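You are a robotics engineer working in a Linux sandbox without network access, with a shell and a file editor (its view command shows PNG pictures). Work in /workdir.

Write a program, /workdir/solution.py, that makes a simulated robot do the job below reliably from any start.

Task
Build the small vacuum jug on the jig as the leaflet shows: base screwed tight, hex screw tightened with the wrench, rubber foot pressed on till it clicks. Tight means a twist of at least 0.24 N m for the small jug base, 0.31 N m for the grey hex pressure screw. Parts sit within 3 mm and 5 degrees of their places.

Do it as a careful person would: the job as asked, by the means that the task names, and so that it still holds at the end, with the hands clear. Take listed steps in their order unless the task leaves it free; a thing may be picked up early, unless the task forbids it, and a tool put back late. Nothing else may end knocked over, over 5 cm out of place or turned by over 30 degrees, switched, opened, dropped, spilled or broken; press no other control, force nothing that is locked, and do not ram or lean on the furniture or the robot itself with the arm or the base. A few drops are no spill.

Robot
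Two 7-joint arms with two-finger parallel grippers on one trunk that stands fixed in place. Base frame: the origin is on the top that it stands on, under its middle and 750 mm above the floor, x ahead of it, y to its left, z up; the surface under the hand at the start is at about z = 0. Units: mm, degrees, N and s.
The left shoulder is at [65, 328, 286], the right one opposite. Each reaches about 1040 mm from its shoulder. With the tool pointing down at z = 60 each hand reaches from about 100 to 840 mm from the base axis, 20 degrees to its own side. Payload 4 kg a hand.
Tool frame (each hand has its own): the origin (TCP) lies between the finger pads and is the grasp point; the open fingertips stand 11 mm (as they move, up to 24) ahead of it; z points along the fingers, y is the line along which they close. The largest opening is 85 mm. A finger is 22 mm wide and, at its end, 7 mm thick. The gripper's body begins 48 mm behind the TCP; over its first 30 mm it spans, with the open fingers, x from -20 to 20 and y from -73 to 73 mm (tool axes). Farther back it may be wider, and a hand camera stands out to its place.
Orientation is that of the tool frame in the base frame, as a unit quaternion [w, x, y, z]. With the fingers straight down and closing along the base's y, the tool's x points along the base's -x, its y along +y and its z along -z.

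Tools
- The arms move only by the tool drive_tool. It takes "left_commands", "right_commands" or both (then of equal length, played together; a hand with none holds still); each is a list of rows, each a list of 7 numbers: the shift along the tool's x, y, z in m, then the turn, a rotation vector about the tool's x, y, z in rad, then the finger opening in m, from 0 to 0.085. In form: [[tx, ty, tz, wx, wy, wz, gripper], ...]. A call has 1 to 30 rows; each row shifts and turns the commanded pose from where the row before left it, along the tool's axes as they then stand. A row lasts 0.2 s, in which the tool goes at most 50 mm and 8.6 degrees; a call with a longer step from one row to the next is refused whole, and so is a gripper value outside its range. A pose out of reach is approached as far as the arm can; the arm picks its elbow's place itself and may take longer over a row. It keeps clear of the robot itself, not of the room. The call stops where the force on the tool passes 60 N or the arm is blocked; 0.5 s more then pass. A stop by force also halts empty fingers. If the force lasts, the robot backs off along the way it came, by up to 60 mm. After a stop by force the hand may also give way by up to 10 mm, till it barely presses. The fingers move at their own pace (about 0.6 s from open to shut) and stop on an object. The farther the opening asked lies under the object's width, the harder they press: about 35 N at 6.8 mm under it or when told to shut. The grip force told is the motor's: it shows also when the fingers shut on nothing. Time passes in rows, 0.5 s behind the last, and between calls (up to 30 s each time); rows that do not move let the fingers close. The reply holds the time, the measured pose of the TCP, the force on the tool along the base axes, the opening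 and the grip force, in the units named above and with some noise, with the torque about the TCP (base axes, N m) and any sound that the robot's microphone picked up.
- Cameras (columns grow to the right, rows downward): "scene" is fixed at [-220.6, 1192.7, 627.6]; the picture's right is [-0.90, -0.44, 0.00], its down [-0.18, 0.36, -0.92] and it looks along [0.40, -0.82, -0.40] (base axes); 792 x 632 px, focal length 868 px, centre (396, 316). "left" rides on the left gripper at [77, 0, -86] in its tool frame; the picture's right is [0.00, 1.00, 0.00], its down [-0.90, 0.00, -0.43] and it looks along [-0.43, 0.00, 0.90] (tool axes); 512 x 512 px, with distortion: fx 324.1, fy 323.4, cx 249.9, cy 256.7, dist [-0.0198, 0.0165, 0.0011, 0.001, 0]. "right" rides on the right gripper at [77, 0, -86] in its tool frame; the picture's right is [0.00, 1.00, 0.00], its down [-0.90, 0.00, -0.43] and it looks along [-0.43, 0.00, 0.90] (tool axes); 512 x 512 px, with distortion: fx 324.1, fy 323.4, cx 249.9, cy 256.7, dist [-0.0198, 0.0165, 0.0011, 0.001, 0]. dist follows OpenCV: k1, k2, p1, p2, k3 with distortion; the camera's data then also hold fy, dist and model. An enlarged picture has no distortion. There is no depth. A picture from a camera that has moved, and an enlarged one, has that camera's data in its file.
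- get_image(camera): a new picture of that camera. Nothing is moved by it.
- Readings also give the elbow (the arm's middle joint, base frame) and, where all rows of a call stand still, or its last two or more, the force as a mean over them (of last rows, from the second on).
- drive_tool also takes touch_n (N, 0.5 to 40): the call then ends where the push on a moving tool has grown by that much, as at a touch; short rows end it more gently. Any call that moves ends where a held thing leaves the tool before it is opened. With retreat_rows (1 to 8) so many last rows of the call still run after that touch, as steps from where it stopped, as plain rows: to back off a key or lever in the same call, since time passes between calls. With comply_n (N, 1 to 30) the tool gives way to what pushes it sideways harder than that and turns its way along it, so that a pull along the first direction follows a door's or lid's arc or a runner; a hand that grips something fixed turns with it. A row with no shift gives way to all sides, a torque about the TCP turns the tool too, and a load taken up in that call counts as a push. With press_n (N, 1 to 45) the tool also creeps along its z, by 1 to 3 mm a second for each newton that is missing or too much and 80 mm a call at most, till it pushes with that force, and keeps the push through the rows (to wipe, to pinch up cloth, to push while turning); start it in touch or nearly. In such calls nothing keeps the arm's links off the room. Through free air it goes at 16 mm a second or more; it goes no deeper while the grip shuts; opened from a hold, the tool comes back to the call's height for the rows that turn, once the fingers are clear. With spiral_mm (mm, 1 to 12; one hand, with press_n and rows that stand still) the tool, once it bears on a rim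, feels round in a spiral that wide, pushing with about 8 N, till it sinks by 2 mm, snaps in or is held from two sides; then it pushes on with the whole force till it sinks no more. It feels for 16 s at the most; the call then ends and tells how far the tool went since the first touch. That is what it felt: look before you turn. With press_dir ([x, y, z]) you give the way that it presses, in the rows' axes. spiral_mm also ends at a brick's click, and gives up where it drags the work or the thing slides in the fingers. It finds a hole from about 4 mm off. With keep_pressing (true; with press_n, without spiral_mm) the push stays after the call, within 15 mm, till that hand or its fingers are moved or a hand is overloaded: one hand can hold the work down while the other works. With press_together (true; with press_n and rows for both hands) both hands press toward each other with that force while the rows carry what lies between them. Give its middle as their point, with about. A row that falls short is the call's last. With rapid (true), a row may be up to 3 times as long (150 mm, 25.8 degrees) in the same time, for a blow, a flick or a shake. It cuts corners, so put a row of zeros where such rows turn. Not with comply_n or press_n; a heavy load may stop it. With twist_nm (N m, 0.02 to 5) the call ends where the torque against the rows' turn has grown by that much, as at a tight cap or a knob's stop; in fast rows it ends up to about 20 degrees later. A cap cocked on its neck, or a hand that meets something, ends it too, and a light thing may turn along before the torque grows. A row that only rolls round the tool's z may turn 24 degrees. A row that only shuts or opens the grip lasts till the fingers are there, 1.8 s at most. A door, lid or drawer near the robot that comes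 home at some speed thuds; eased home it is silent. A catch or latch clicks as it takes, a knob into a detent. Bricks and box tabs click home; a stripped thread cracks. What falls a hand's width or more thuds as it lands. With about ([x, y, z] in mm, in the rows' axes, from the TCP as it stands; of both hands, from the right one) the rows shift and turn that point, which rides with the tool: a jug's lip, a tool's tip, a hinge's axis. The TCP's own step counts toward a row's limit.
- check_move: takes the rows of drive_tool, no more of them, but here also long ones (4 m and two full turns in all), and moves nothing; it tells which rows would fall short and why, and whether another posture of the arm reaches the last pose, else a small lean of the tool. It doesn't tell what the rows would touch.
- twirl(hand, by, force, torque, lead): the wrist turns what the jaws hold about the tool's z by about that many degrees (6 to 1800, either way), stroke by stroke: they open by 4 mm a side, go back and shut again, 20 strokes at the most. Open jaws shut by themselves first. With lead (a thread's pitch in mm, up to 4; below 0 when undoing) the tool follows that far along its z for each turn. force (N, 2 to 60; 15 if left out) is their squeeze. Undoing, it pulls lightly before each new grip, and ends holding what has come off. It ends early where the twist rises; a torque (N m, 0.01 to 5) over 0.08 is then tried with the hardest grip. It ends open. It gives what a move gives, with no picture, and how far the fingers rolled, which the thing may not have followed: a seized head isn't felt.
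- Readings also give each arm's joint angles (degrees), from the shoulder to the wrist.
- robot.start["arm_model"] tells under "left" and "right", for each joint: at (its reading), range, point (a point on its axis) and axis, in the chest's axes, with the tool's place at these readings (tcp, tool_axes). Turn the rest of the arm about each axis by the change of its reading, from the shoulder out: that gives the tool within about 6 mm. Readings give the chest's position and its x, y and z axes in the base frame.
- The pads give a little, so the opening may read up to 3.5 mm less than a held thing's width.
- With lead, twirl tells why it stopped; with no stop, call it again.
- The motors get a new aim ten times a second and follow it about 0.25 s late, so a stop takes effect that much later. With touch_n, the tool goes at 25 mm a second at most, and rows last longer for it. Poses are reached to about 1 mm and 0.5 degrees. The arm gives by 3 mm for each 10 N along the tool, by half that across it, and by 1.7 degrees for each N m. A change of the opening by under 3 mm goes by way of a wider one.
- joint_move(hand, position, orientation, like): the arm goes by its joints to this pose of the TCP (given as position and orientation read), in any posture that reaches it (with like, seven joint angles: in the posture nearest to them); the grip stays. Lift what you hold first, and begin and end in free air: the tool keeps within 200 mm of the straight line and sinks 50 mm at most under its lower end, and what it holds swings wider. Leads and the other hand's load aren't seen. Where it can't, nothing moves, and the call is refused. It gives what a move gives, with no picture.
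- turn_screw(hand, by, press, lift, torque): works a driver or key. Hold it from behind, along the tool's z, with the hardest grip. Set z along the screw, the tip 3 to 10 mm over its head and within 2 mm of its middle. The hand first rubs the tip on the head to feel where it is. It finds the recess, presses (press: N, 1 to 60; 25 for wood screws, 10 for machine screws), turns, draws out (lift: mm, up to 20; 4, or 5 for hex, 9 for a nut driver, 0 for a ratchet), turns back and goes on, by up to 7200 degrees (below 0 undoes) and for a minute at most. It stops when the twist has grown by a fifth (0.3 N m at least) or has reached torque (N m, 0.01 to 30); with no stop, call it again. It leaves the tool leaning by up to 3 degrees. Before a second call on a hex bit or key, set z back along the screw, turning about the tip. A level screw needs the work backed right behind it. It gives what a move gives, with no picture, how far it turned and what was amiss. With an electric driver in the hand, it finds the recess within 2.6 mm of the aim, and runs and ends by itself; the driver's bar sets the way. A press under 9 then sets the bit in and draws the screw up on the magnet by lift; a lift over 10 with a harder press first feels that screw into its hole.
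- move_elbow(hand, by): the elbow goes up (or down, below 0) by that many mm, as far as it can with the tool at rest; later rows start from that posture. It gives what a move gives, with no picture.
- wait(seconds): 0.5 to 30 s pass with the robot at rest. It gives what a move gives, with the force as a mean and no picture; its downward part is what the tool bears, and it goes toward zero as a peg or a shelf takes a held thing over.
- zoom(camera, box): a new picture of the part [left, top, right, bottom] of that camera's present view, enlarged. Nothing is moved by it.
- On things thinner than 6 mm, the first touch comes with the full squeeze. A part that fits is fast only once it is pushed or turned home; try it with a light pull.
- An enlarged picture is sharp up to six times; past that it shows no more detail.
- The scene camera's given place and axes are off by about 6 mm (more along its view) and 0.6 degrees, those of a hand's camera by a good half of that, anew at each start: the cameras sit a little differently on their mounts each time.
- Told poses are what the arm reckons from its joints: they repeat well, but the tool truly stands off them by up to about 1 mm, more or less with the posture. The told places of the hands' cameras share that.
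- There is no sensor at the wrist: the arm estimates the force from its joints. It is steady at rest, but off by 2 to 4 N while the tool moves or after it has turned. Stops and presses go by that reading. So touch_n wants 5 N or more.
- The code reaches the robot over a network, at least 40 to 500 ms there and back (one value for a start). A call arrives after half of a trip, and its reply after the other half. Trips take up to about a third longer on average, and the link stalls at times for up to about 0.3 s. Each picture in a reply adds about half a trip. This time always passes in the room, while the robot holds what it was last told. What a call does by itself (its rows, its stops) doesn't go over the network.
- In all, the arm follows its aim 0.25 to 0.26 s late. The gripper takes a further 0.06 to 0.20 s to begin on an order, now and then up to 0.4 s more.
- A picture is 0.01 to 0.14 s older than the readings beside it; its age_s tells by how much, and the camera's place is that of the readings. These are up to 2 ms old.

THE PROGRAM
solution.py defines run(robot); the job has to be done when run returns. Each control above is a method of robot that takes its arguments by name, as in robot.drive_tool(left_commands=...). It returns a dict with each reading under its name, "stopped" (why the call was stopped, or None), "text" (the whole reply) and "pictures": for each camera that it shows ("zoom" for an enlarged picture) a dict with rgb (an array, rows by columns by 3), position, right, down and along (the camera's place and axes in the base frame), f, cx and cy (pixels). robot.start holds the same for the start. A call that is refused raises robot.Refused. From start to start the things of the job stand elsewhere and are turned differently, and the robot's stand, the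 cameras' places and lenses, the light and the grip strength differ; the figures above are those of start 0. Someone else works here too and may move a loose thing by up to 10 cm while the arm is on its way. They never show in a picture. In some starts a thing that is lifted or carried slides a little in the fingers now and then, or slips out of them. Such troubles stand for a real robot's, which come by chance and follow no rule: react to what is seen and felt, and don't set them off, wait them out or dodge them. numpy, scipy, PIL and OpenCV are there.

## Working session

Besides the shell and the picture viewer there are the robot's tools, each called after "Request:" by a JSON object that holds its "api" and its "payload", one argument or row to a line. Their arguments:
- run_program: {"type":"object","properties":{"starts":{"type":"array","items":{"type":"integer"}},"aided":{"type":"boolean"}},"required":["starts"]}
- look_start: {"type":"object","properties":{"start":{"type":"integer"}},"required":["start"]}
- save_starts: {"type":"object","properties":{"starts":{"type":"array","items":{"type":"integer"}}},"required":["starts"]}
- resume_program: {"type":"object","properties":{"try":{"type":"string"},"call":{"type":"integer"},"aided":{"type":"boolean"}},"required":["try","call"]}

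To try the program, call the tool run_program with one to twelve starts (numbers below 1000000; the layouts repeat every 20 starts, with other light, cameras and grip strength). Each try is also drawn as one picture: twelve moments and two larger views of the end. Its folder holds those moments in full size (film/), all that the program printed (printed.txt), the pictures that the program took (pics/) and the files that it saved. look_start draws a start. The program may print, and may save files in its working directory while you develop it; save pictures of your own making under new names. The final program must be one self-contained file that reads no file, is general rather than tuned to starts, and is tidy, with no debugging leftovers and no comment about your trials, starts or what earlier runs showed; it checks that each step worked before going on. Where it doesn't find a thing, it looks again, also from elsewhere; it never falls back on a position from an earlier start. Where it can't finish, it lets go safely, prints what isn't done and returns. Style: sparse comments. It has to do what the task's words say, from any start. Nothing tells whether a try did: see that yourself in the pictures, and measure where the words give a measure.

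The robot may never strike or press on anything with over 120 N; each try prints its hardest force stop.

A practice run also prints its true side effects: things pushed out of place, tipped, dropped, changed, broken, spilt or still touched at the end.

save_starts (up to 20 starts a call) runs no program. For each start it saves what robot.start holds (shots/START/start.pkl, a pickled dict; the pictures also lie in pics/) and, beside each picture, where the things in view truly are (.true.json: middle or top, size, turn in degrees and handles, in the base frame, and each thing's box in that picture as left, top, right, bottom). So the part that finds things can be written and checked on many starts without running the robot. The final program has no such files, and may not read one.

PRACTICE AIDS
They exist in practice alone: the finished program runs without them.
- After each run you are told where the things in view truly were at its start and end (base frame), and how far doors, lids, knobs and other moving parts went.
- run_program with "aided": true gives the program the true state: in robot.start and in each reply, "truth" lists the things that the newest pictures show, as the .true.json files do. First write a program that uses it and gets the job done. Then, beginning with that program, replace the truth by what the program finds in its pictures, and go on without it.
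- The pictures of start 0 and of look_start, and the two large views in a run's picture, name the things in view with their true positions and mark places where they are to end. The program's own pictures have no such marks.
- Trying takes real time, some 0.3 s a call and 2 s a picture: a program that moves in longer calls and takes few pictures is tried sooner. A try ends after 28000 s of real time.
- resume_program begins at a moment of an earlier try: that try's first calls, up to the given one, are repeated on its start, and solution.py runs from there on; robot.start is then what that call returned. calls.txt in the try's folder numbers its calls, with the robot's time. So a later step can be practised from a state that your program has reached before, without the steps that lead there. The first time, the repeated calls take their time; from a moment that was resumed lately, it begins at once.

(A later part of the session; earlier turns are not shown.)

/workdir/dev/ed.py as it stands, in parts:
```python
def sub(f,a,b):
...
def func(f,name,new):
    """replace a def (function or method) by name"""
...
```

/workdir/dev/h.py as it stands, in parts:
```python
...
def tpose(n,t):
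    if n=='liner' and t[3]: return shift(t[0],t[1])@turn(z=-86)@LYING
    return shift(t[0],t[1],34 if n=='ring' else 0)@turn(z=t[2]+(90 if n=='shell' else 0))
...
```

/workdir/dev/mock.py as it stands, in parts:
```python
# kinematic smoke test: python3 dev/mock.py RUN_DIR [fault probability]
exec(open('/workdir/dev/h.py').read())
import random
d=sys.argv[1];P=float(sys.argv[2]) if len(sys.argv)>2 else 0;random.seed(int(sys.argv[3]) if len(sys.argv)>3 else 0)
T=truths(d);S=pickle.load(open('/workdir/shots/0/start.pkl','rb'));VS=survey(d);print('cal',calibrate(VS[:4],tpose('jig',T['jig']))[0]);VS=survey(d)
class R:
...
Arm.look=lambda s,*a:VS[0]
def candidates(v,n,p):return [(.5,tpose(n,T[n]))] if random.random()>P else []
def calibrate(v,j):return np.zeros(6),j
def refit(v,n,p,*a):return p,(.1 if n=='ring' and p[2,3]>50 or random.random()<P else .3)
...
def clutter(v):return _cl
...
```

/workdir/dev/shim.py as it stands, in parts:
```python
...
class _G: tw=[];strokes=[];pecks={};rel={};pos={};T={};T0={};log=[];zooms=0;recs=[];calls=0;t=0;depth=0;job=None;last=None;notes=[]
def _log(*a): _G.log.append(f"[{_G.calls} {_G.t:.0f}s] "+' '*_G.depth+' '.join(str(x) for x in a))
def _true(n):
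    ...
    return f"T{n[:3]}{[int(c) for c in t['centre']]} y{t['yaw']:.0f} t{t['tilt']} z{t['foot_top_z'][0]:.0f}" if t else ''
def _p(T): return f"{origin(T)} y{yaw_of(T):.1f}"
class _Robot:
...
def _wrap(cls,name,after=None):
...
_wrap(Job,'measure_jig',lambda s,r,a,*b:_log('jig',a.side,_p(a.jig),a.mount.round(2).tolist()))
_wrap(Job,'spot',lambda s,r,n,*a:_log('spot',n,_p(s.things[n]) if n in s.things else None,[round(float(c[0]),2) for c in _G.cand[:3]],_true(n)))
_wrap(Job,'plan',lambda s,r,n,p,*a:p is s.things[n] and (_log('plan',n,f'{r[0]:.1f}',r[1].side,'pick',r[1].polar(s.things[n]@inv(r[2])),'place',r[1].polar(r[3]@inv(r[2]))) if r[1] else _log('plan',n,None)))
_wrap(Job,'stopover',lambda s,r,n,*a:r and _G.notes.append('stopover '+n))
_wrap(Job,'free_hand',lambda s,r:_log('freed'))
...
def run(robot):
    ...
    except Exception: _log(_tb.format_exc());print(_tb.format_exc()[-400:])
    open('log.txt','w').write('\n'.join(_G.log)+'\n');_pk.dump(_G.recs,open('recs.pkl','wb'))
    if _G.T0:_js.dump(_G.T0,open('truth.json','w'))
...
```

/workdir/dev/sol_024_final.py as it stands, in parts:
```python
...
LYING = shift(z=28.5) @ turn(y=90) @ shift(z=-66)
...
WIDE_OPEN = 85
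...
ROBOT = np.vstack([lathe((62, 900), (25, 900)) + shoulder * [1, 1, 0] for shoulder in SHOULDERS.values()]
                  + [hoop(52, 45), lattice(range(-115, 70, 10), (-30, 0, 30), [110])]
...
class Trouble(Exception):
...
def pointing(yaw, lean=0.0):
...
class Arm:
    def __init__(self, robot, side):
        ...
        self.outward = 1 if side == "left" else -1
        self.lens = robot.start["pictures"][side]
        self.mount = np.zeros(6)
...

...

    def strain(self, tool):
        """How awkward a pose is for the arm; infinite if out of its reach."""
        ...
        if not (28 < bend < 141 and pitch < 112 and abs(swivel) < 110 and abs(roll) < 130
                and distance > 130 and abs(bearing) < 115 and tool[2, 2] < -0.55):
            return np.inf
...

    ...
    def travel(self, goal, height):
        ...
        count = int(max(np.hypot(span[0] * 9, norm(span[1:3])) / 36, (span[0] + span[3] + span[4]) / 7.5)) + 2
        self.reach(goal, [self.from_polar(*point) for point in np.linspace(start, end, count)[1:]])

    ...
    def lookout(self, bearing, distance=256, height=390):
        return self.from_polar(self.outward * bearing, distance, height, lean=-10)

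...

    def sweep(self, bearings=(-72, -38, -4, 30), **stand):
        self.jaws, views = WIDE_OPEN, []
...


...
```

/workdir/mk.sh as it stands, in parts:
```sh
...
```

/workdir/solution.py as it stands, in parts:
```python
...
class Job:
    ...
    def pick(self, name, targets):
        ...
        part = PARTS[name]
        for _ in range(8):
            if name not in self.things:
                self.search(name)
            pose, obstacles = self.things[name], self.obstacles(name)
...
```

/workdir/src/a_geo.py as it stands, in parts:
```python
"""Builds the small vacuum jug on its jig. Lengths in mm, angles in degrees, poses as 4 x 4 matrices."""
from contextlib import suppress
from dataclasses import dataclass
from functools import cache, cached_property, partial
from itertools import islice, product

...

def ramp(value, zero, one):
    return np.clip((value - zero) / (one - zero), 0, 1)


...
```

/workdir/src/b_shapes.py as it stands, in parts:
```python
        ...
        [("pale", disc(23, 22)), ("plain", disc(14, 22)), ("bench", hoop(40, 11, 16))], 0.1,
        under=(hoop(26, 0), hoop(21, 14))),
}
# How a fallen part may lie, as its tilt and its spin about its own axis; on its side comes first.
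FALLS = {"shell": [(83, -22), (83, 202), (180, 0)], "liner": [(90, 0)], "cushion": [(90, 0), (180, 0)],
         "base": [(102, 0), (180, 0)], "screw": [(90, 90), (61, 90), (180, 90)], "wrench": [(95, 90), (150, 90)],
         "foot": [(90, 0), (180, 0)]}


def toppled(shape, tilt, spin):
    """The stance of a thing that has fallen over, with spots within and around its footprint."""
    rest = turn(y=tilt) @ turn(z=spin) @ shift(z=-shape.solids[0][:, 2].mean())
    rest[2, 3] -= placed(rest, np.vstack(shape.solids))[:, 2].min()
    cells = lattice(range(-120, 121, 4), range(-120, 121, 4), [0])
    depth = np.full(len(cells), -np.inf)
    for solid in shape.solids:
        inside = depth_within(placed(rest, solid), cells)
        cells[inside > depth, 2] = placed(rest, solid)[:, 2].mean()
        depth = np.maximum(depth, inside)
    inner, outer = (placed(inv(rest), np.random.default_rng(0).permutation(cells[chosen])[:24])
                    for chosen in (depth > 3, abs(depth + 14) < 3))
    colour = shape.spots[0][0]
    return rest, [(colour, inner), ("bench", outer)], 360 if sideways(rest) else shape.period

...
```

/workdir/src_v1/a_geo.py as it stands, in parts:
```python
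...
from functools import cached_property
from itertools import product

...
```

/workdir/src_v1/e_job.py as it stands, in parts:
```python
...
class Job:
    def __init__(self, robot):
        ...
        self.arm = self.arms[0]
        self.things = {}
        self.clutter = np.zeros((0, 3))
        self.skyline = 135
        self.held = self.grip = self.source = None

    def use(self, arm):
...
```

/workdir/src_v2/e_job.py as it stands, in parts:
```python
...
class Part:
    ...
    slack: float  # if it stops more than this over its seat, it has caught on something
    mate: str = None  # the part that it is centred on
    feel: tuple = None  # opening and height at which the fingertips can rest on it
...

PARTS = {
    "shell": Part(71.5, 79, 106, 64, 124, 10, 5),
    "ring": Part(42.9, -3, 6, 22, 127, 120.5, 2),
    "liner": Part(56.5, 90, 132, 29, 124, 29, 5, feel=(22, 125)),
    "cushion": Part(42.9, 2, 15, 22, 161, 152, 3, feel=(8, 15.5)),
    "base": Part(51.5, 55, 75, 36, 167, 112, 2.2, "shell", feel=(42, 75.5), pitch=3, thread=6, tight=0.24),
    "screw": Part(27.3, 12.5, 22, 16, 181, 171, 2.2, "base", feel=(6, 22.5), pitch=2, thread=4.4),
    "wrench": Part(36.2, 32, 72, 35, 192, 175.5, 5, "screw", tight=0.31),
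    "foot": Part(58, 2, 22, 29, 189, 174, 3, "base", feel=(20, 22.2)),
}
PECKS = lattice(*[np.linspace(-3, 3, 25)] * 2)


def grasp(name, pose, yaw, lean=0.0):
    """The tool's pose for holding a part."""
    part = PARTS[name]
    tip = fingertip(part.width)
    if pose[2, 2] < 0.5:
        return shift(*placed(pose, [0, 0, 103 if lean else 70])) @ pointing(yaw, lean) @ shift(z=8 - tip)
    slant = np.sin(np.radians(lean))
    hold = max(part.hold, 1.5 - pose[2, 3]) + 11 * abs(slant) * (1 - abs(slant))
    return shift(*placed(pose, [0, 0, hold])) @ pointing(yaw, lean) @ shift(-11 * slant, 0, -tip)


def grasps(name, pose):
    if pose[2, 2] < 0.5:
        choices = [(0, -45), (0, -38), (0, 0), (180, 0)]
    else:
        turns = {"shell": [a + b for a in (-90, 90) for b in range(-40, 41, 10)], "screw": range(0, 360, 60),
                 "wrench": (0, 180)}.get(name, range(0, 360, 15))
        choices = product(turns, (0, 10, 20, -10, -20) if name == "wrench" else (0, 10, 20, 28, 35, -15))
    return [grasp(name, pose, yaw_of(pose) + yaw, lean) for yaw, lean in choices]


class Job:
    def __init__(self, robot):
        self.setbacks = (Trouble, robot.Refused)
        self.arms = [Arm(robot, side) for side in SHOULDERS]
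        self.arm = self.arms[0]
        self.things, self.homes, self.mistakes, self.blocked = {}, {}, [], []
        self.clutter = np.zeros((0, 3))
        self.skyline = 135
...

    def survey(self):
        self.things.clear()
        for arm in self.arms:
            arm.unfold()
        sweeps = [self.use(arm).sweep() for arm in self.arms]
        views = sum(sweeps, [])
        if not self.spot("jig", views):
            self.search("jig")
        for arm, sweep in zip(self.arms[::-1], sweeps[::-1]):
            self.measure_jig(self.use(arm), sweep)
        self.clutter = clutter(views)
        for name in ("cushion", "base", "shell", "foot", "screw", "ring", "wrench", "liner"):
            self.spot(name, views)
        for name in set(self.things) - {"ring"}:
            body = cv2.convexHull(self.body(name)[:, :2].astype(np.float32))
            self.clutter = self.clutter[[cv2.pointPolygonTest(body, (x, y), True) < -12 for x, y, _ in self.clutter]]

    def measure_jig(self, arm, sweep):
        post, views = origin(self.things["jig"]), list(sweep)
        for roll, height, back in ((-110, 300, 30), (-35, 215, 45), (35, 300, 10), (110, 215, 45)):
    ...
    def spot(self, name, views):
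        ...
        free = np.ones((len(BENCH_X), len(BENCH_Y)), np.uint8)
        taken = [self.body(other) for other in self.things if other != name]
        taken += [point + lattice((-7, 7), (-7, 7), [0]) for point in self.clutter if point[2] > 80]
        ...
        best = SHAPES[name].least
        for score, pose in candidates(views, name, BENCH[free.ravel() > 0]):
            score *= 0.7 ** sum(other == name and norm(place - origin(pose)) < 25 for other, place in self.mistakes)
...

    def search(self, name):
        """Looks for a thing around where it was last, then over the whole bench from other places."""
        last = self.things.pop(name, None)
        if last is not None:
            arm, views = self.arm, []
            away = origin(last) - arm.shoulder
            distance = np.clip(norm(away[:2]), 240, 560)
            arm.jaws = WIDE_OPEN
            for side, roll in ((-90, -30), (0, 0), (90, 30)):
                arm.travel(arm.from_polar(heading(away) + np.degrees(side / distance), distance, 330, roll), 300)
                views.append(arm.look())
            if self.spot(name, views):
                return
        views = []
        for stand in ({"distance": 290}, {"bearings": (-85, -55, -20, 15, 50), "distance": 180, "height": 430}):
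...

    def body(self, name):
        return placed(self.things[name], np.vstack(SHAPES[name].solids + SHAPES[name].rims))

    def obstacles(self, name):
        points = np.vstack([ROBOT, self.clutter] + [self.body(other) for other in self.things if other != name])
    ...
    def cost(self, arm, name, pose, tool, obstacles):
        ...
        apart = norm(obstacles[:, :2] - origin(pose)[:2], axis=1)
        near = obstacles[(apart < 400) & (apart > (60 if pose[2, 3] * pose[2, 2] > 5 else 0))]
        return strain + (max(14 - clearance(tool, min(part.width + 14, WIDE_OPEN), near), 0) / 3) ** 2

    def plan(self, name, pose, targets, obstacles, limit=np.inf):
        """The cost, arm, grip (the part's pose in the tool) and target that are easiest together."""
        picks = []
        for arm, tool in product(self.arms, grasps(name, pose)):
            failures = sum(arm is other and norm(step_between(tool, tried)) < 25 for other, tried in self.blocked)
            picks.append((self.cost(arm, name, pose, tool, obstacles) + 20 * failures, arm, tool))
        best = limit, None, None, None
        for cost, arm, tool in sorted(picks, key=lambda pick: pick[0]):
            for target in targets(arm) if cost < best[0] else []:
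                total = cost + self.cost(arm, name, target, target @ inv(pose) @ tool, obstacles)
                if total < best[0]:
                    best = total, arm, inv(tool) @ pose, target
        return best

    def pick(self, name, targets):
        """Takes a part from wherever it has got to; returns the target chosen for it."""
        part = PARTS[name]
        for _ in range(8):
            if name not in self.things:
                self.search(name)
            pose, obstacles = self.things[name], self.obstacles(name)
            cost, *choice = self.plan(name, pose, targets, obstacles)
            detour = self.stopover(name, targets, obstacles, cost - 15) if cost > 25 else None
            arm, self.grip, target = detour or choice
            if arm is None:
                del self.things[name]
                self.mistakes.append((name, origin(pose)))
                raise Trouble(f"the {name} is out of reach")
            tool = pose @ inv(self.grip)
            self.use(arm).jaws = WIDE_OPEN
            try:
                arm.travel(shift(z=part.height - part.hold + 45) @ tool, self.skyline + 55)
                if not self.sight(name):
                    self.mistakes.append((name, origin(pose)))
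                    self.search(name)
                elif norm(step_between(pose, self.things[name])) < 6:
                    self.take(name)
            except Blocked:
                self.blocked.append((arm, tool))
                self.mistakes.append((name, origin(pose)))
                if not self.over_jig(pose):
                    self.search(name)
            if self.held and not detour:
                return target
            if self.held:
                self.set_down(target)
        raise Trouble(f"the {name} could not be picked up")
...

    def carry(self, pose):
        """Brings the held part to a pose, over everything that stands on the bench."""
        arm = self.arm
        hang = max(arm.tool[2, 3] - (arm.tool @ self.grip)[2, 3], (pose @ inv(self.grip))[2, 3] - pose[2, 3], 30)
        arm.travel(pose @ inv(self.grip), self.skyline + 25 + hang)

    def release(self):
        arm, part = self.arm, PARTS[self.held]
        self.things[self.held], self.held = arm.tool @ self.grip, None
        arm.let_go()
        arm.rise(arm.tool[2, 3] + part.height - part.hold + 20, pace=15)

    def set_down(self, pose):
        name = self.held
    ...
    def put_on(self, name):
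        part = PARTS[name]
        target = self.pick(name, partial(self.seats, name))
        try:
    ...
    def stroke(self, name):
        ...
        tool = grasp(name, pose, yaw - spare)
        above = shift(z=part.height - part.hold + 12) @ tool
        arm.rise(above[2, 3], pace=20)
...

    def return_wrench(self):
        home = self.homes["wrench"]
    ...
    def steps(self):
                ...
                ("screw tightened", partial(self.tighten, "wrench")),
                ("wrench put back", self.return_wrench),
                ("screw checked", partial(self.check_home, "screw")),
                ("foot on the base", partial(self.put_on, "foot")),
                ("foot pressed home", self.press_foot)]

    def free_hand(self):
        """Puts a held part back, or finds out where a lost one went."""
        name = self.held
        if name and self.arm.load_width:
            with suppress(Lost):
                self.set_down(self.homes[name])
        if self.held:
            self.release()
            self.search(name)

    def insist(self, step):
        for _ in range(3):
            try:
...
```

View /workdir/v/a.png

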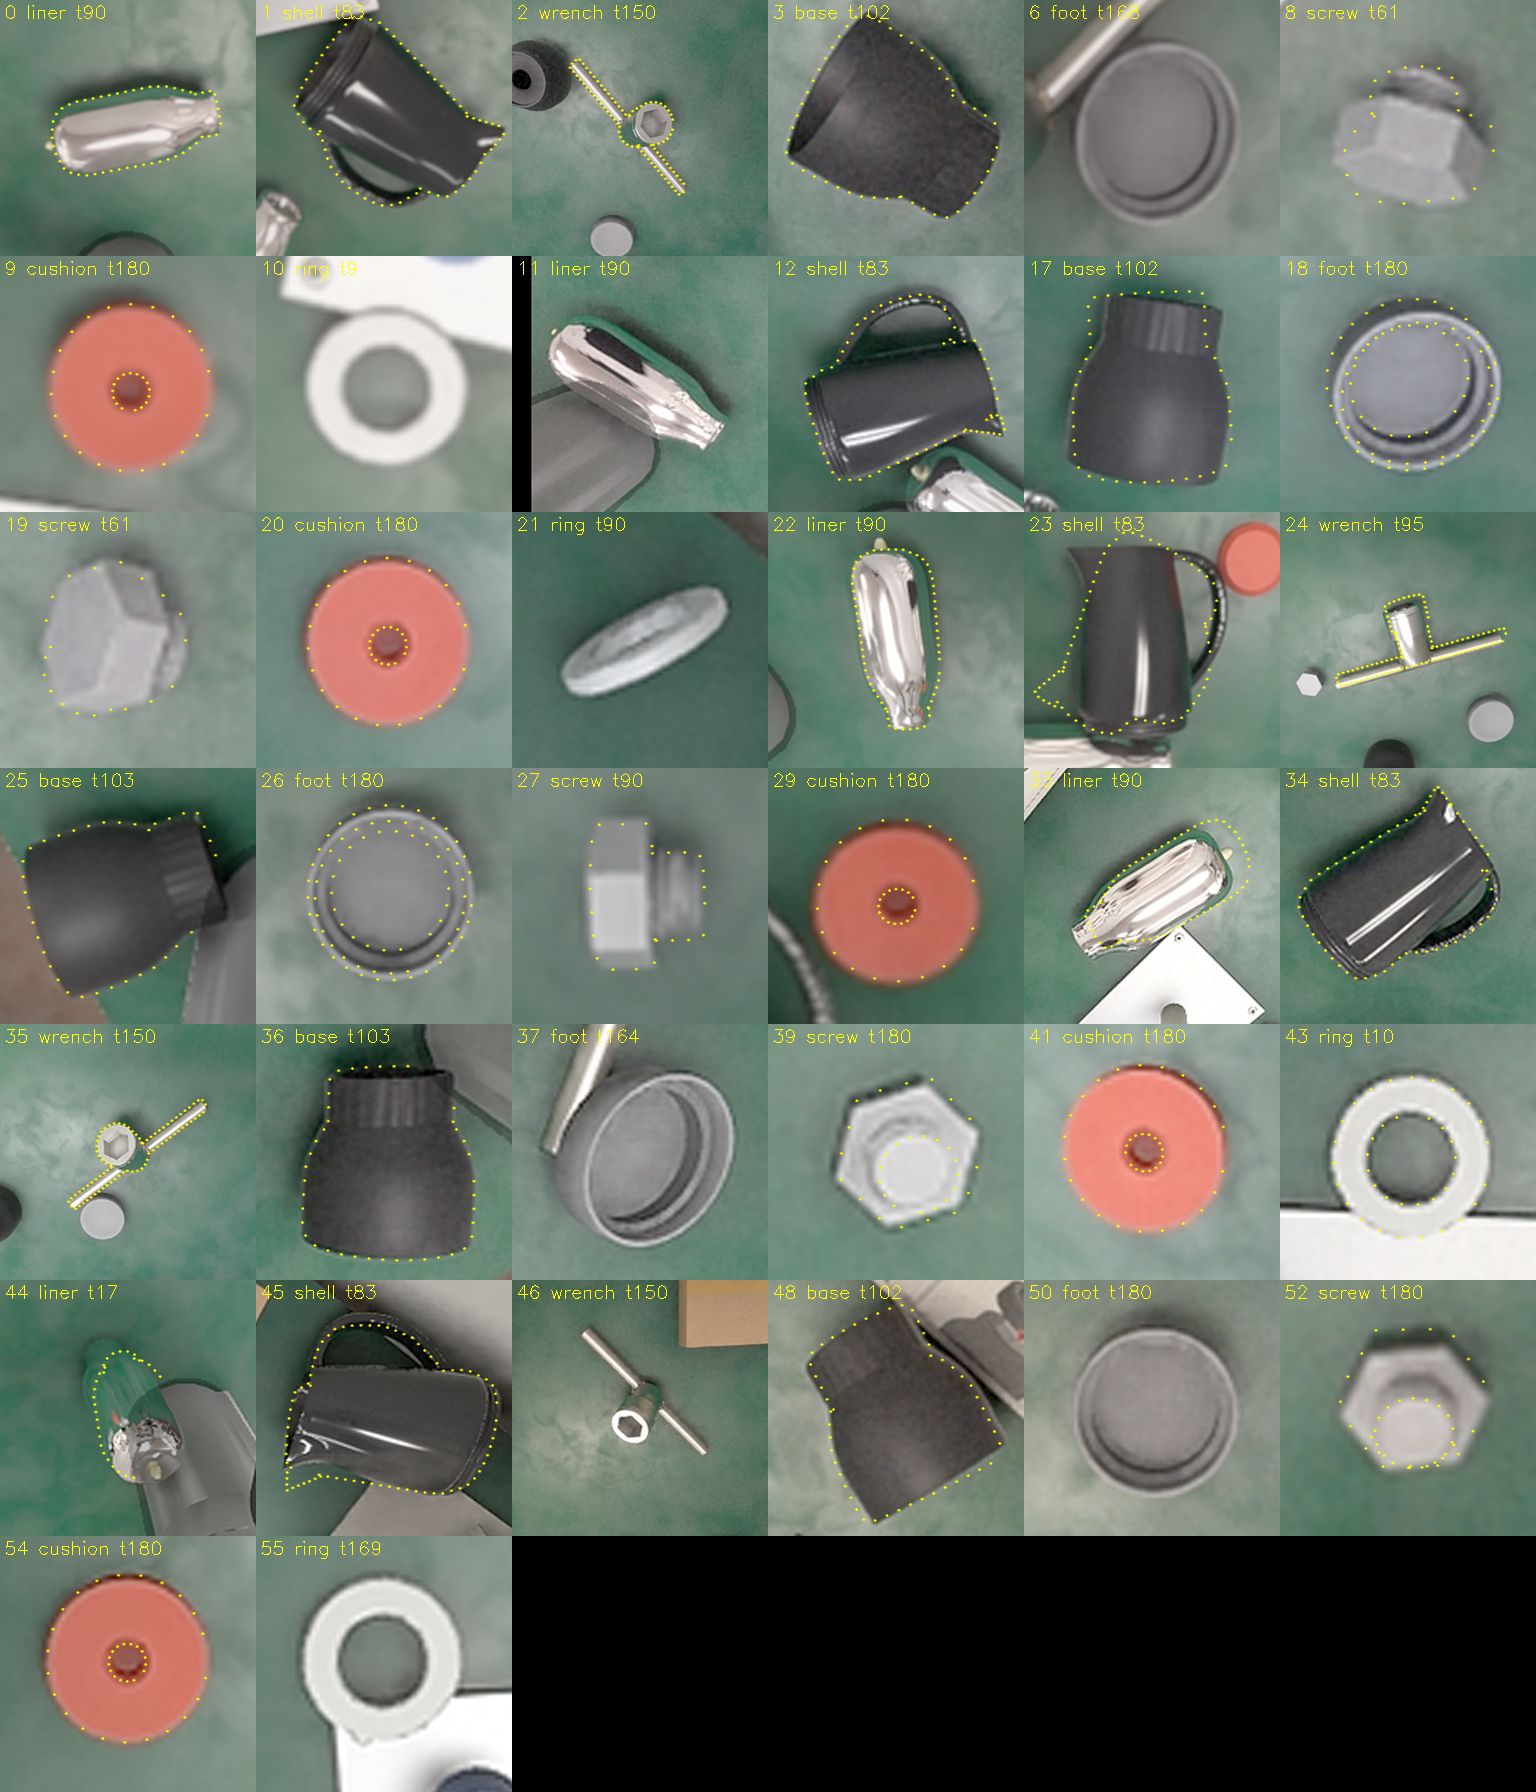

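```bash
cd /workdir && cat > /tmp/e.py <<'E'
exec(open('/workdir/dev/ed.py').read())
sub('S','''FALLS = {"shell": [(83, -22), (83, 202), (180, 0)], "liner": [(90, 0)], "cushion": [(90, 0), (180, 0)],
         "base": [(102, 0), (180, 0)], "screw": [(90, 90), (61, 90), (180, 90)], "wrench": [(95, 90), (150, 90)],
         "foot": [(90, 0), (180, 0)]}''','''FALLS = {"shell": [(83, -22), (83, 202)], "liner": [(90, 0)], "cushion": [(90, 0), (180, 0)], "base": [(102, 0)],
         "screw": [(90, 90), (61, 90), (180, 90)], "wrench": [(95, 90), (150, 90)], "foot": [(90, 0), (180, 0)]}''')
func('S','toppled','''
def toppled(shape, tilt, spin):
    """The stance of a thing that has fallen over, with spots within and around its footprint."""
    rest = turn(y=tilt) @ turn(z=spin) @ shift(z=-shape.solids[0][:, 2].mean())
    rest[2, 3] -= placed(rest, np.vstack(shape.solids))[:, 2].min()
    solids = [placed(rest, solid) for solid in shape.solids]
    cells = np.random.default_rng(0).permutation(lattice(range(-120, 121, 3), range(-120, 121, 3), [0]))
    depths = np.array([depth_within(solid, cells) for solid in solids])
    cells[:, 2] = np.array([solid[:, 2].mean() for solid in solids])[depths.argmax(0)]
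    inner = placed(inv(rest), cells[depths[0] > 0.35 * depths[0].max()][:32])
    outer = placed(inv(rest), cells[abs(depths.max(0) + 9) < 6][:48])
    return rest, [(shape.spots[0][0], inner), ("bench", outer)], 360 if sideways(rest) else shape.period
''')
sub('S','under=(hoop(26, 0), hoop(21, 14))','under=(hoop(26, 0), hoop(23, 15))')
func('V','candidates','''
def candidates(views, name, places, tries, resting):
    """Where among the places a thing may be in one of the resting stances, as (score, pose), best first."""
    found = []
    for rest, spots, period in resting:
        colour, points = spots[0]
        core = placed(rest, points)[::3] * ([0.15, 0.15, 1] if period else 1)
        likely = places[colour_match(views, [(colour, core)], np.eye(4), places) > 0.1]
        if not len(likely):
            continue
        yaws = np.arange(0, period if period > 60 else 1, 8)
        scores = np.array([colour_match(views, spots, turn(z=yaw) @ rest, likely) for yaw in yaws])
        for _ in range(tries * (3 if sideways(rest) else 1)):
            which, where = np.unravel_index(scores.argmax(), scores.shape)
            if scores[which, where] < 0.1:
                break
            near = norm(likely - likely[where], axis=1) < (12 if sideways(rest) else 20)
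            scores[np.ix_(abs(wrap(yaws - yaws[which])) < (30 if sideways(rest) else 360), near)] = 0
            pose = shift(*likely[where]) @ turn(z=yaws[which]) @ rest
            pose, edges = refit(views, name, pose, 7, {"screw": 30, "shell": 180}.get(name, 0))
            found.append((edges * colour_match(views, spots, pose, np.zeros((1, 3)))[0], pose))
    return sorted(found, key=lambda item: -item[0])
''')
# arm
sub('A','''        self.lens = robot''','''        self.neighbours = ROBOT[norm((ROBOT - self.shoulder)[:, :2], axis=1) > 100]
        self.lens = robot''')
sub('A','abs(bearing) < 115 and tool[2, 2] < -0.55):','abs(bearing) < 150 and tool[2, 2] < -0.45 and abs(tool[2, 1]) < 0.15):')
sub('A','''    def strain(self, tool):''','''    def waypoint(self, bearing, distance, height, roll=0.0, lean=0.0):
        """Like from_polar, but drawn in toward the shoulder where the rest of the robot is in the way."""
        tool = self.from_polar(bearing, distance, height, roll, lean)
        if distance > 160 and clearance(tool, WIDE_OPEN, self.neighbours) < 20:
            return self.waypoint(bearing, distance - 10, height, roll, lean)
        return tool

    def strain(self, tool):''')
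sub('A','[self.from_polar(*point) for point','[self.waypoint(*point) for point')
sub('A','return self.from_polar(self.outward * bearing','return self.waypoint(self.outward * bearing')
sub('A','''    def sweep(self''','''    def look_around(self, point, radius):
        """Views of the bench around a point from three sides."""
        away = (point - self.shoulder)[:2]
        bearing, distance = np.clip(heading(away), -130, 130), np.clip(norm(away), 240, 560)
        self.jaws, views = WIDE_OPEN, []
        for side in (-1, 0, 1):
            self.travel(self.waypoint(bearing + side * np.degrees(90 / distance), distance, 330, 30 * side), 300)
            views.append(self.look(point, radius))
        return views

    def sweep(self''')
# job
sub('J','''    mate: str = None''','''    waist: tuple = None  # the grip once it has fallen over: place on its axis, depth of the fingertips past it, width
    mate: str = None''')
s=open('/workdir/src/e_job.py').read()
a,b=s.index('PARTS = {'),s.index('class Job:')
s=s[:a]+'''PARTS = {
    "shell": Part(71.5, 79, 106, 64, 124, 10, 5, (93, 5, 71.5)),
    "ring": Part(42.9, -3, 6, 22, 127, 120.5, 2),
    "liner": Part(56.5, 90, 132, 29, 124, 29, 5, (100, 9, 56.5), feel=(22, 125)),
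    "cushion": Part(42.9, 2, 15, 22, 161, 152, 3, (5, 11, 42.9), feel=(8, 15.5)),
    "base": Part(51.5, 55, 75, 36, 167, 112, 2.2, (69, 9, 51.5), "shell", (42, 75.5), pitch=3, thread=6, tight=0.24),
    "screw": Part(27.3, 12.5, 22, 16, 181, 171, 2.2, (16.5, 4, 30.8), "base", (6, 22.5), pitch=2, thread=4.4),
    "wrench": Part(36.2, 32, 72, 35, 192, 175.5, 5, (18, 10, 42.4), "screw", tight=0.31),
    "foot": Part(58, 2, 22, 29, 189, 174, 3, (11, 11, 58), "base", (20, 22.2)),
}
PECKS = lattice(*[np.linspace(-3, 3, 25)] * 2)


@dataclass
class Move:
    cost: float = np.inf
    arm: Arm = None
    grip: np.ndarray = None  # the part's pose in the tool
    target: np.ndarray = None


def grasp(name, pose, yaw, lean=0.0):
    """The tool's pose for holding an upright part."""
    part = PARTS[name]
    slant = np.sin(np.radians(lean))
    hold = max(part.hold, 1.5 - pose[2, 3]) + 11 * abs(slant) * (1 - abs(slant))
    return shift(*placed(pose, [0, 0, hold])) @ pointing(yaw, lean) @ shift(-11 * slant, 0, -fingertip(part.width))


def waist_grasp(name, pose, yaw, lean):
    """The tool's pose for holding a fallen part, with the fingertips short of the end that they point to."""
    station, depth, width = PARTS[name].waist
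    across, _, along = pose[:3, 2] @ pointing(yaw, lean)[:3, :3]
    margin = 2.5 + depth * abs(along) + 11 * abs(across)
    station = min(station, PARTS[name].height - margin) if along > 0 else max(station, margin)
    return shift(*placed(pose, [0, 0, station])) @ pointing(yaw, lean) @ shift(z=depth - fingertip(width))


def grasps(name, pose):
    if not upright(pose):
        yaw, step = (heading(pose[:, 2]), 180) if sideways(pose) else (yaw_of(pose) + 90, SHAPES[name].period or 30)
        return [waist_grasp(name, pose, yaw + k, lean) for k in range(0, 360, step) for lean in (-60, -52, -45, -30, 0)]
    turns = {"shell": [a + b for a in (-90, 90) for b in range(-40, 41, 10)], "screw": range(0, 360, 60),
             "wrench": (0, 180)}.get(name, range(0, 360, 15))
    leans = (0, 10, 20, -10, -20) if name == "wrench" else (0, 10, 20, 28, 35, -15)
    return [grasp(name, pose, yaw_of(pose) + k, lean) for k in turns for lean in leans]


def body(name, pose):
    return placed(pose, np.vstack(SHAPES[name].solids + SHAPES[name].rims))


def raised(tool, name, pose, gap):
    """The tool lifted till its fingertips are a gap over the part."""
    tips = placed(tool, lattice((-11, 11), [0], [fingertip(PARTS[name].width)]))
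    return shift(z=body(name, pose)[:, 2].max() + gap - tips[:, 2].min()) @ tool


'''+s[b:]
s=s.replace('self.body(other) for other in self.things if','body(other, pose) for other, pose in self.things.items() if')
open('/workdir/src/e_job.py','w').write(s)
func('J','body','') if 0 else None
sub('J','''    def body(self, name):
        return placed(self.things[name], np.vstack(SHAPES[name].solids + SHAPES[name].rims))

''','')
sub('J','''        self.things, self.homes, self.mistakes, self.blocked = {}, {}, [], []
''','''        self.things = {}
        self.sources = defaultdict(list)  # poses on the bench that each part was taken from
        self.doubts = defaultdict(list)  # poses that each thing was last thought to have
        self.blocked = []
''')
func('J','survey','''
    def survey(self):
        self.things.clear()
        for arm in self.arms:
            arm.unfold()
        sweeps = [self.use(arm).sweep() for arm in self.arms]
        views = sum(sweeps, [])
        if not self.spot("jig", views):
            self.search("jig")
        for arm, sweep in zip(self.arms[::-1], sweeps[::-1]):
            self.measure_jig(self.use(arm), sweep)
        self.clutter = clutter(views)
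        for name in ("cushion", "base", "shell", "foot", "screw", "ring", "wrench", "liner"):
            if not self.spot(name, views, fallen=False):
                with suppress(Trouble):
                    self.search(name)
        for name in set(self.things) - {"ring"}:
            self.clutter = self.clutter[depth_within(body(name, self.things[name]), self.clutter) < -12]
''')
func('J','spot','''
    def spot(self, name, views, near=np.zeros(3), radius=np.inf, fallen=True, strictness=1.0):
        """Finds a thing in the views, within the radius and where nothing else is known to stand."""
        free = (norm(BENCH - near, axis=1) < radius).reshape(len(BENCH_X), -1).astype(np.uint8)
        taken = [placed(pose, solid) for other, pose in self.things.items() for solid in SHAPES[other].solids]
        taken += [point + lattice((-7, 7), (-7, 7), [0]) for point in self.clutter if point[2] > 80]
        for points in taken:
            cells = (points[:, 1::-1] - [BENCH_Y[0], BENCH_X[0]]) / 4
            cv2.fillConvexPoly(free, cv2.convexHull(cells.round().astype(np.int32)), 0)
        resting = [stance for stance in stances(name) if fallen or upright(stance[0])]
        best = strictness * SHAPES[name].least
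        for score, pose in candidates(views, name, BENCH[free.ravel() > 0], 4, resting):
            score *= 0.75 ** sum(alike(pose, doubted) for doubted in self.doubts[name])
            if score > best:
                best, self.things[name] = score, pose
        return name in self.things

    def forget(self, name):
        self.doubts[name].append(self.things.pop(name))

    def look_around(self, point, radius):
        return self.use(min(self.arms, key=lambda arm: norm(point - arm.shoulder))).look_around(point, radius)

    def outlooks(self, name):
        """Views of where a thing was last, then of the whole bench from ever more places."""
        if self.doubts[name]:
            last = origin(self.doubts[name][-1]) * [1, 1, 0]
            yield self.look_around(last, 500), last, 260
        views = []
        for bearings, distance, height in ((range(-75, 70, 35), 330, 380), (range(-120, 130, 40), 180, 430)):
            for arm in self.arms:
                views += self.use(arm).sweep(bearings, distance=distance, height=height)
            yield views, np.zeros(3), np.inf
''')
func('J','search','''
    def search(self, name):
        """Looks for a thing, and examines what may be it more closely."""
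        size = np.ptp(np.vstack(SHAPES[name].solids), axis=0).max()
        for outlook in self.outlooks(name):
            for _ in range(2):
                if self.spot(name, *outlook, strictness=0.4):
                    glimpse = self.things.pop(name)
                    middle = placed(glimpse, SHAPES[name].solids[0]).mean(0)
                    if self.spot(name, self.look_around(middle, size / 2 + 35), middle * [1, 1, 0], 30, strictness=0.8):
                        return
                    self.doubts[name].insert(0, glimpse)
        raise Trouble(f"the {name} is nowhere to be seen")
''')
sub('G','''def ramp(''','''def alike(first, second):
    return norm(origin(first) - origin(second)) < 25 and abs(tilt_of(first) - tilt_of(second)) < 20


def ramp(''')
sub('J','(60 if pose[2, 3] * pose[2, 2] > 5 else 0)','(60 if upright(pose) and pose[2, 3] > 5 else 0)')
func('J','plan','''
    def plan(self, name, pose, targets, obstacles, limit=np.inf):
        """The easiest move that takes a part from a pose to one of an arm's targets."""
        picks = []
        for arm, tool in product(self.arms, grasps(name, pose)):
            failures = sum(arm is other and norm(step_between(tool, tried)) < 25 for other, tried in self.blocked)
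            picks.append((self.cost(arm, name, pose, tool, obstacles) + 20 * failures, arm, tool))
        best = Move(limit)
        for cost, arm, tool in sorted(picks, key=lambda pick: pick[0]):
            hand = inv(pose) @ tool
            for target in targets[arm] if cost < best.cost else []:
                total = cost + self.cost(arm, name, target, target @ hand, obstacles)
                if total < best.cost:
                    best = Move(total, arm, inv(hand), target)
        return best

    def free_places(self, obstacles):
        """A few roomy places on the bench within easy reach of each arm."""
        places = lattice(range(160, 570, 20), range(-560, 620, 20))
        room = np.array([norm(obstacles[:, :2] - place, axis=1).min() for place in places])
        for arm, distance in product(self.arms, (300, 380, 460)):
            yield places[(np.minimum(room, 140) - abs(norm(places - arm.shoulder[:2], axis=1) - distance) / 5).argmax()]

    def route(self, name, targets):
        """The next move, and whether it is the last: a part may first go to a free place to be righted or regripped."""
        pose, obstacles = self.things[name], self.obstacles(name)
        best = direct = self.plan(name, pose, targets, obstacles) if upright(pose) else Move()
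        spins = [0] if upright(pose) or sideways(pose) else range(0, 360, SHAPES[name].period or 30)
        handy = []
        for rest, _, _ in stances(name)[:1 if upright(pose) else None]:
            if best.cost < 27:
                break
            spots = [shift(*place) @ turn(z=yaw) @ rest for place in self.free_places(obstacles) for yaw in range(0, 360, 30)]
            handy += [spot @ turn(z=spin) for spot in spots if self.plan(name, spot, targets, obstacles, 20).arm
                      for spin in (spins if sideways(rest) else [0])]
            targets = dict.fromkeys(self.arms, list(handy))
            move = self.plan(name, pose, targets, obstacles, best.cost - 15)
            best = move if move.arm else best
        return best, best is direct
''')
func('J','stopover','')
func('J','pick','''
    def pick(self, name, targets):
        """Takes a part from wherever it has got to; returns the target chosen for it."""
        for _ in range(10):
            if name not in self.things:
                self.search(name)
            pose = self.things[name]
            move, last = self.route(name, targets)
            if move.arm is None:
                self.forget(name)
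                raise Trouble(f"the {name} is out of reach")
            tool = pose @ inv(move.grip)
            self.use(move.arm).jaws = WIDE_OPEN
            try:
                self.arm.travel(raised(tool, name, pose, 45), self.skyline + 55)
                if not self.sight(name):
                    self.lose_track(name)
                elif norm(step_between(pose, self.things[name])) < 6:
                    self.take(name, move.grip)
            except Blocked:
                self.blocked.append((self.arm, tool))
                self.lose_track(name)
            if self.held and last:
                return move.target
            if self.held:
                self.set_down(move.target)
        raise Trouble(f"the {name} could not be picked up")

    def lose_track(self, name):
        if not (self.over_jig(self.things[name]) and self.seen_in_place(name)):
            self.forget(name)
''')
func('J','take','''
    def take(self, name, grip):
        arm, part, pose = self.arm, PARTS[name], self.things[name]
        tool = pose @ inv(grip)
        width = part.width if upright(pose) else part.waist[2]
        arm.jaws = min(width + 14, WIDE_OPEN)
        arm.reach(tool, [raised(tool, name, pose, 8)], pace=5, touch_n=7)
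        arm.close_on(width)
        self.held, self.grip = name, inv(arm.tool) @ pose
        self.grip[1, 3] = 0
        if not self.over_jig(pose):
            self.sources[name].append(pose)
        arm.rise(arm.tool[2, 3] + 25, pace=7)
''')
func('J','carry','''
    def carry(self, pose):
        """Brings the held part to a pose, over everything that stands on the bench."""
        goal = pose @ inv(self.grip)
        hang = max(tool[2, 3] - body(self.held, tool @ self.grip)[:, 2].min() for tool in (self.arm.tool, goal))
        self.arm.travel(goal, self.skyline + 25 + max(hang, 30))
''')
func('J','release','''
    def release(self):
        arm, name = self.arm, self.held
        self.things[name], self.held = arm.tool @ self.grip, None
        arm.let_go()
        arm.rise(raised(arm.tool, name, self.things[name], 20)[2, 3], pace=15)
''')
sub('J','target = self.pick(name, partial(self.seats, name))','target = self.pick(name, {arm: self.seats(name, arm) for arm in self.arms})')
sub('J','above = shift(z=part.height - part.hold + 12) @ tool','above = raised(tool, name, pose, 12)')
func('J','return_wrench','''
    def remove_wrench(self):
        if "wrench" in self.things and self.over_jig(self.things["wrench"]):
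            self.return_wrench()

    def return_wrench(self):
        home = self.sources["wrench"][0]
        if "wrench" not in self.things or not alike(self.things["wrench"], home):
            self.set_down(self.pick("wrench", dict.fromkeys(self.arms, [home])))
            if not self.sight("wrench"):
                self.forget("wrench")
                raise Trouble("the wrench does not stand in its place")
''')
sub('J','("wrench put back", self.return_wrench),','("wrench off the screw", self.remove_wrench),')
sub('J','("foot pressed home", self.press_foot)]','("foot pressed home", self.press_foot),\n                ("wrench put back", self.return_wrench)]')
func('J','free_hand','''
    def free_hand(self):
        """Puts a held part back; it is looked for afresh, like a lost one."""
        name = self.held
        if name and self.arm.load_width:
            with suppress(Lost):
                self.set_down(self.sources[name][-1])
        if self.held:
            self.release()
        if name:
            self.forget(name)
''')
sub('G','from itertools import islice, product','from itertools import product')
sub('G','from contextlib import','from collections import defaultdict\nfrom contextlib import')
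sub('H',"_wrap(Job,'plan',lambda s,r,n,p,*a:p is s.things[n] and (_log('plan',n,f'{r[0]:.1f}',r[1].side,'pick',r[1].polar(s.things[n]@inv(r[2])),'place',r[1].polar(r[3]@inv(r[2]))) if r[1] else _log('plan',n,None)))\n_wrap(Job,'stopover',lambda s,r,n,*a:r and _G.notes.append('stopover '+n))",
"_wrap(Job,'plan',lambda s,r,n,p,*a:p is s.things[n] and (_log('plan',n,f'{r.cost:.1f}',r.arm.side,'pick',r.arm.polar(s.things[n]@inv(r.grip)),'place',r.arm.polar(r.target@inv(r.grip)),_p(r.target)) if r.arm else _log('plan',n,None)))\n_wrap(Job,'route',lambda s,r,n,*a:r[1] or _G.notes.append(f'via {n} {tilt_of(s.things[n]):.0f}>{tilt_of(r[0].target):.0f}'))\n_wrap(Job,'set_down',lambda s,r,p:_log('set',_p(p),[_true(n) for n in s.things if s.things[n] is p]))\n_wrap(Job,'take',lambda s,r,n,*a:_log('took',n,'op',s.arm.opening,np.array(s.arm.joints).round().astype(int),_true(n)))")
sub('H','''y{yaw_of(T):.1f}"''','''y{yaw_of(T):.1f} t{tilt_of(T):.0f}"''')
sub('H',"_wrap(Job,'spot',lambda s,r,n,*a:_log('spot',n,_p(s.things[n]) if n in s.things else None,[round(float(c[0]),2) for c in _G.cand[:3]],_true(n)))",
'''_lk=Arm.look
def _l(s,*a):
    v=_lk(s,*a);v.rec=dict(zoom=_G.zooms-1,mount=s.mount,tool=s.tool,opening=s.opening,side=s.side);return v
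Arm.look=_l
_sp=Job.spot;_G.spots=[]
def _spot(s,n,views,*a,**k):
    th={q:p.copy() for q,p in s.things.items()};r=_sp(s,n,views,*a,**k)
    _G.spots.append(dict(name=n,views=[v.rec for v in views],a=a,k=k,things=th,clutter=s.clutter,doubts=list(s.doubts[n]),true=_G.T.get(n),found=s.things.get(n)))
    _log('spot',n,k,_p(s.things[n]) if n in s.things else None,[f'{100*c[0]:.0f}t{tilt_of(c[1]):.0f}' for c in _G.cand[:4]],_true(n),'#',len(_G.spots)-1);return r
Job.spot=_spot''')
sub('H',"_pk.dump(_G.recs,open('recs.pkl','wb'))","_pk.dump(_G.recs,open('recs.pkl','wb'));_pk.dump(_G.spots,open('spots.pkl','wb'))")
sub('dev/mock.py',"def candidates(v,n,p):return [(.5,tpose(n,T[n]))]","def candidates(v,n,p,*a):return [(.5,tpose(n,T[n]) if n not in FALL else shift(*T[n][:2])@turn(z=random.uniform(0,360))@stances(n)[FALL[n]][0])]")
sub('dev/mock.py',"T=truths(d);","FALL=eval(sys.argv[4]) if len(sys.argv)>4 else {}\nT=truths(d);")
sub('dev/mock.py',"r=R();","""_rt=Job.route
def route(s,n,t):
    t0=time.time();m,l=_rt(s,n,t)
    if not l or not m.arm:print('  route',n,f'{tilt_of(s.things[n]):.0f}>',m.arm and f'{tilt_of(m.target):.0f} {m.cost:.0f} {m.arm.side} {m.arm.polar(s.things[n]@inv(m.grip)).round()} {m.arm.polar(m.target@inv(m.grip)).round()}',f'{time.time()-t0:.0f}s')
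    return m,l
Job.route=route
r=R();""")
sub('dev/h.py',"turn(z=-86)@LYING","turn(z=-86)@stances('liner')[1][0]")
E
python3 /tmp/e.py; ./mk.sh; python3 dev/mock.py runs/017_start20;  python3 dev/mock.py runs/022_start27 0 1 "dict(shell=2,liner=1,cushion=2,base=1,screw=3,wrench=2,foot=2)"; grep -E "stroke|twist" runs/022_start39/log.txt | cut -c1-200
```

```text
1303 solution.py
cal [ 1.26  3.5  -4.02 -0.07 -0.03 -0.1 ]
  route liner 90> 0 21 right [ 52. 538.  38.  42. -30.] [ 64. 409. 105.  26.  60.] 31s
The jug is built.
298 calls 35 s
cal [ 2.07  4.27 -4.05  0.05 -0.02 -0.09]
  route shell 83> 0 15 left [-59. 322.  46. 113. -30.] [ 84. 394. 100.  44.  53.] 14s
  route liner 90> 0 20 right [ 32. 417.  38.  47. -30.] [ 18. 419. 105.  42.  60.] 20s
  route cushion 180> 90 14 right [104. 473.  24. -99. -52.] [ 11. 371.  30.  49.  38.] 35s
  route cushion 90> 0 18 right [-66. 345.  29. 126. -45.] [  0. 456.  26.  30.  45.] 27s
  route base 102> 0 16 left [-102.  476.   35.  100.  -45.] [-25. 407.  75.  25.  57.] 24s
  route screw 180> 90 14 right [ 23. 328.  27.  98. -45.] [ 29. 389.  27. -29.  45.] 15s
  route screw 90> 0 15 left [-106.  488.   27.  106.  -45.] [-27. 373.  30.  27.  45.] 8s
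  route wrench 150> 95 13 right [ 15. 335.  60. -14.   0.] [  33.  477.   29. -123.  -55.] 13s
  route wrench 95> 0 18 right [-33. 475.  29. 123. -52.] [ 31. 372.  27. -31.  43.] 2s
  route wrench 0> None 1s
Trying again: the wrench is out of reach.
  route foot 180> 90 12 left [-53. 489.  23. -63. -52.] [ 13. 386.  36. -43.  38.] 41s
  route foot 90> 0 17 left [  90.  306.   35. -120.  -45.] [ 11. 402.  24. -41.  45.] 21s
  route wrench 150> None 3s
Trying again: the wrench is out of reach.
  route wrench 150> None 4s
Trying again: the wrench is out of reach.
  route wrench 150> None 3s
Trying again: the wrench is out of reach.
  route wrench 150> None 3s
Stopped: the wrench is out of reach. Not done: wrench put back.
453 calls 240 s
[168 358s] stroke base 0.04 [0.06, 0.06, 0.05, 0.06, 0.04, -0.04] Tbas[274, -10, 148] y-85 t0 z110 
[181 388s] stroke base 0.0 [0.11, 0.09, 0.08, 0.11, 0.08, 0.08] Tbas[274, -10, 146] y34 t0 z108 
[194 419s] stroke base 0.37 [0.52, 0.48, 0.48, 0.13, 0.12, 0.12] Tbas[274, -10, 144] y156 t0 z106 
[198 428s]   ! ['r3: twist'] [273.6, -9.0, 181.1] F [-1.1, 0.9, 0.9] Mz -0.07 op 51.5
[214 446s] stroke base 0.45 [0.3, 0.3, 0.27, -0.16, -0.16, -0.17] Tbas[274, -10, 144] y153 t0 z106 
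[253 512s] stroke screw -0.08 [0.02, 0.01, 0.0, 0.05, 0.11, 0.11] Tscr[274, -10, 181] y56 t0 z170 
[290 574s] stroke wrench 0.02 [0.0, 0.0, 0.01, -0.02, -0.02, 0.0] Twre[274, -10, 211] y116 t0 z175 Tscr[274, -10, 180] y-62 t0 z169
[303 602s] stroke wrench 0.13 [0.04, 0.05, 0.05, -0.12, -0.08, -0.04] Twre[274, -10, 211] y-64 t0 z175 Tscr[274, -10, 179] y118 t0 z168
[316 629s] stroke wrench -0.0 [-0.03, -0.01, -0.02, -0.03, -0.02, 0.0] Twre[274, -10, 211] y117 t0 z175 Tscr[274, -10, 178] y-62 t0 z167
[320 643s]   ! ['r12: twist'] [273.4, -10.1, 230.5] F [0.1, 0.4, 1.5] Mz 0.08 op 35.8
[337 661s] stroke wrench 0.13 [0.31, 0.31, 0.29, 0.17, 0.17, 0.19] Twre[274, -10, 211] y22 t0 z175 Tscr[274, -10, 178] y-156 t0 z167
[350 685s] stroke wrench 0.42 [0.21, 0.19, 0.2, -0.21, -0.23, -0.23] Twre[274, -10, 211] y-29 t0 z176 Tscr[274, -10, 178] y152 t0 z167
[354 695s]   ! ['r3: twist'] [272.1, -9.1, 229.8] F [-1.5, 0.9, -0.3] Mz -0.02 op 36.8
[371 713s] stroke wrench 0.39 [0.32, 0.32, 0.29, -0.09, -0.08, -0.06] Twre[274, -10, 211] y-29 t0 z176 Tscr[274, -10, 178] y152 t0 z167
```

```bash
cd /workdir && cat > /tmp/e.py <<'E'
exec(open('/workdir/dev/ed.py').read())
sub('J','home = self.sources["wrench"][0]','home = next(filter(upright, self.sources["wrench"]))')
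sub('J','''            for _ in range(8):
                if arm.twist - idle < part.tight + 0.3:
                    arm.drive([arm.tool @ turn(z=2)])''','''            for _ in range(18):
                if arm.twist - idle < part.tight + 0.35:
                    arm.drive([arm.tool @ turn(z=2.5)])''')
E
python3 /tmp/e.py; cat > dev/e_drop2.py <<'E'

def _run(robot):
    job=Job(robot);job.survey();rng=np.random.default_rng(int(job.arms[0].mount[0]*1e6)%9999)
    for n in ('liner','shell','wrench','base','foot','screw','cushion','ring'):
        _G.notes=[];_log('=====',n)
        try:
            seats={a:job.seats(n,a) for a in job.arms} if 'screw' in job.things or n!='wrench' else dict.fromkeys(job.arms,[job.things[n]])
            job.pick(n,seats);home=job.sources[n][0]
            arm=job.arm;arm.rise(arm.tool[2,3]+rng.uniform(50,130))
            arm.drive([arm.tool@turn(y=rng.uniform(-4,4) if n in('liner','shell') else rng.choice([-1,1])*rng.uniform(8,25))])
            arm.load_width=None;arm.jaws=85;arm.rise(arm.tool[2,3]+80);job.free_hand()
            def step():
                job.pick(n,seats);job.arm.rise(230);job.check_grip();job.set_down(job.sources[n][-1]);job.sight(n)
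            job.insist(step);t=_G.T[n]
            print(n,'OK' if t['tilt']%180<3 else 'BAD',[x.replace(' '+n,'') for x in _G.notes if not x.startswith(('slide','moved '+n))])
        except (Trouble,robot.Refused) as e:
            print(n,'X',e,_true(n));job.free_hand()
    _G.notes=[]
E
./mk.sh; cat dev/e_drop2.py >> solution.py
```

```text
1303 solution.py
```

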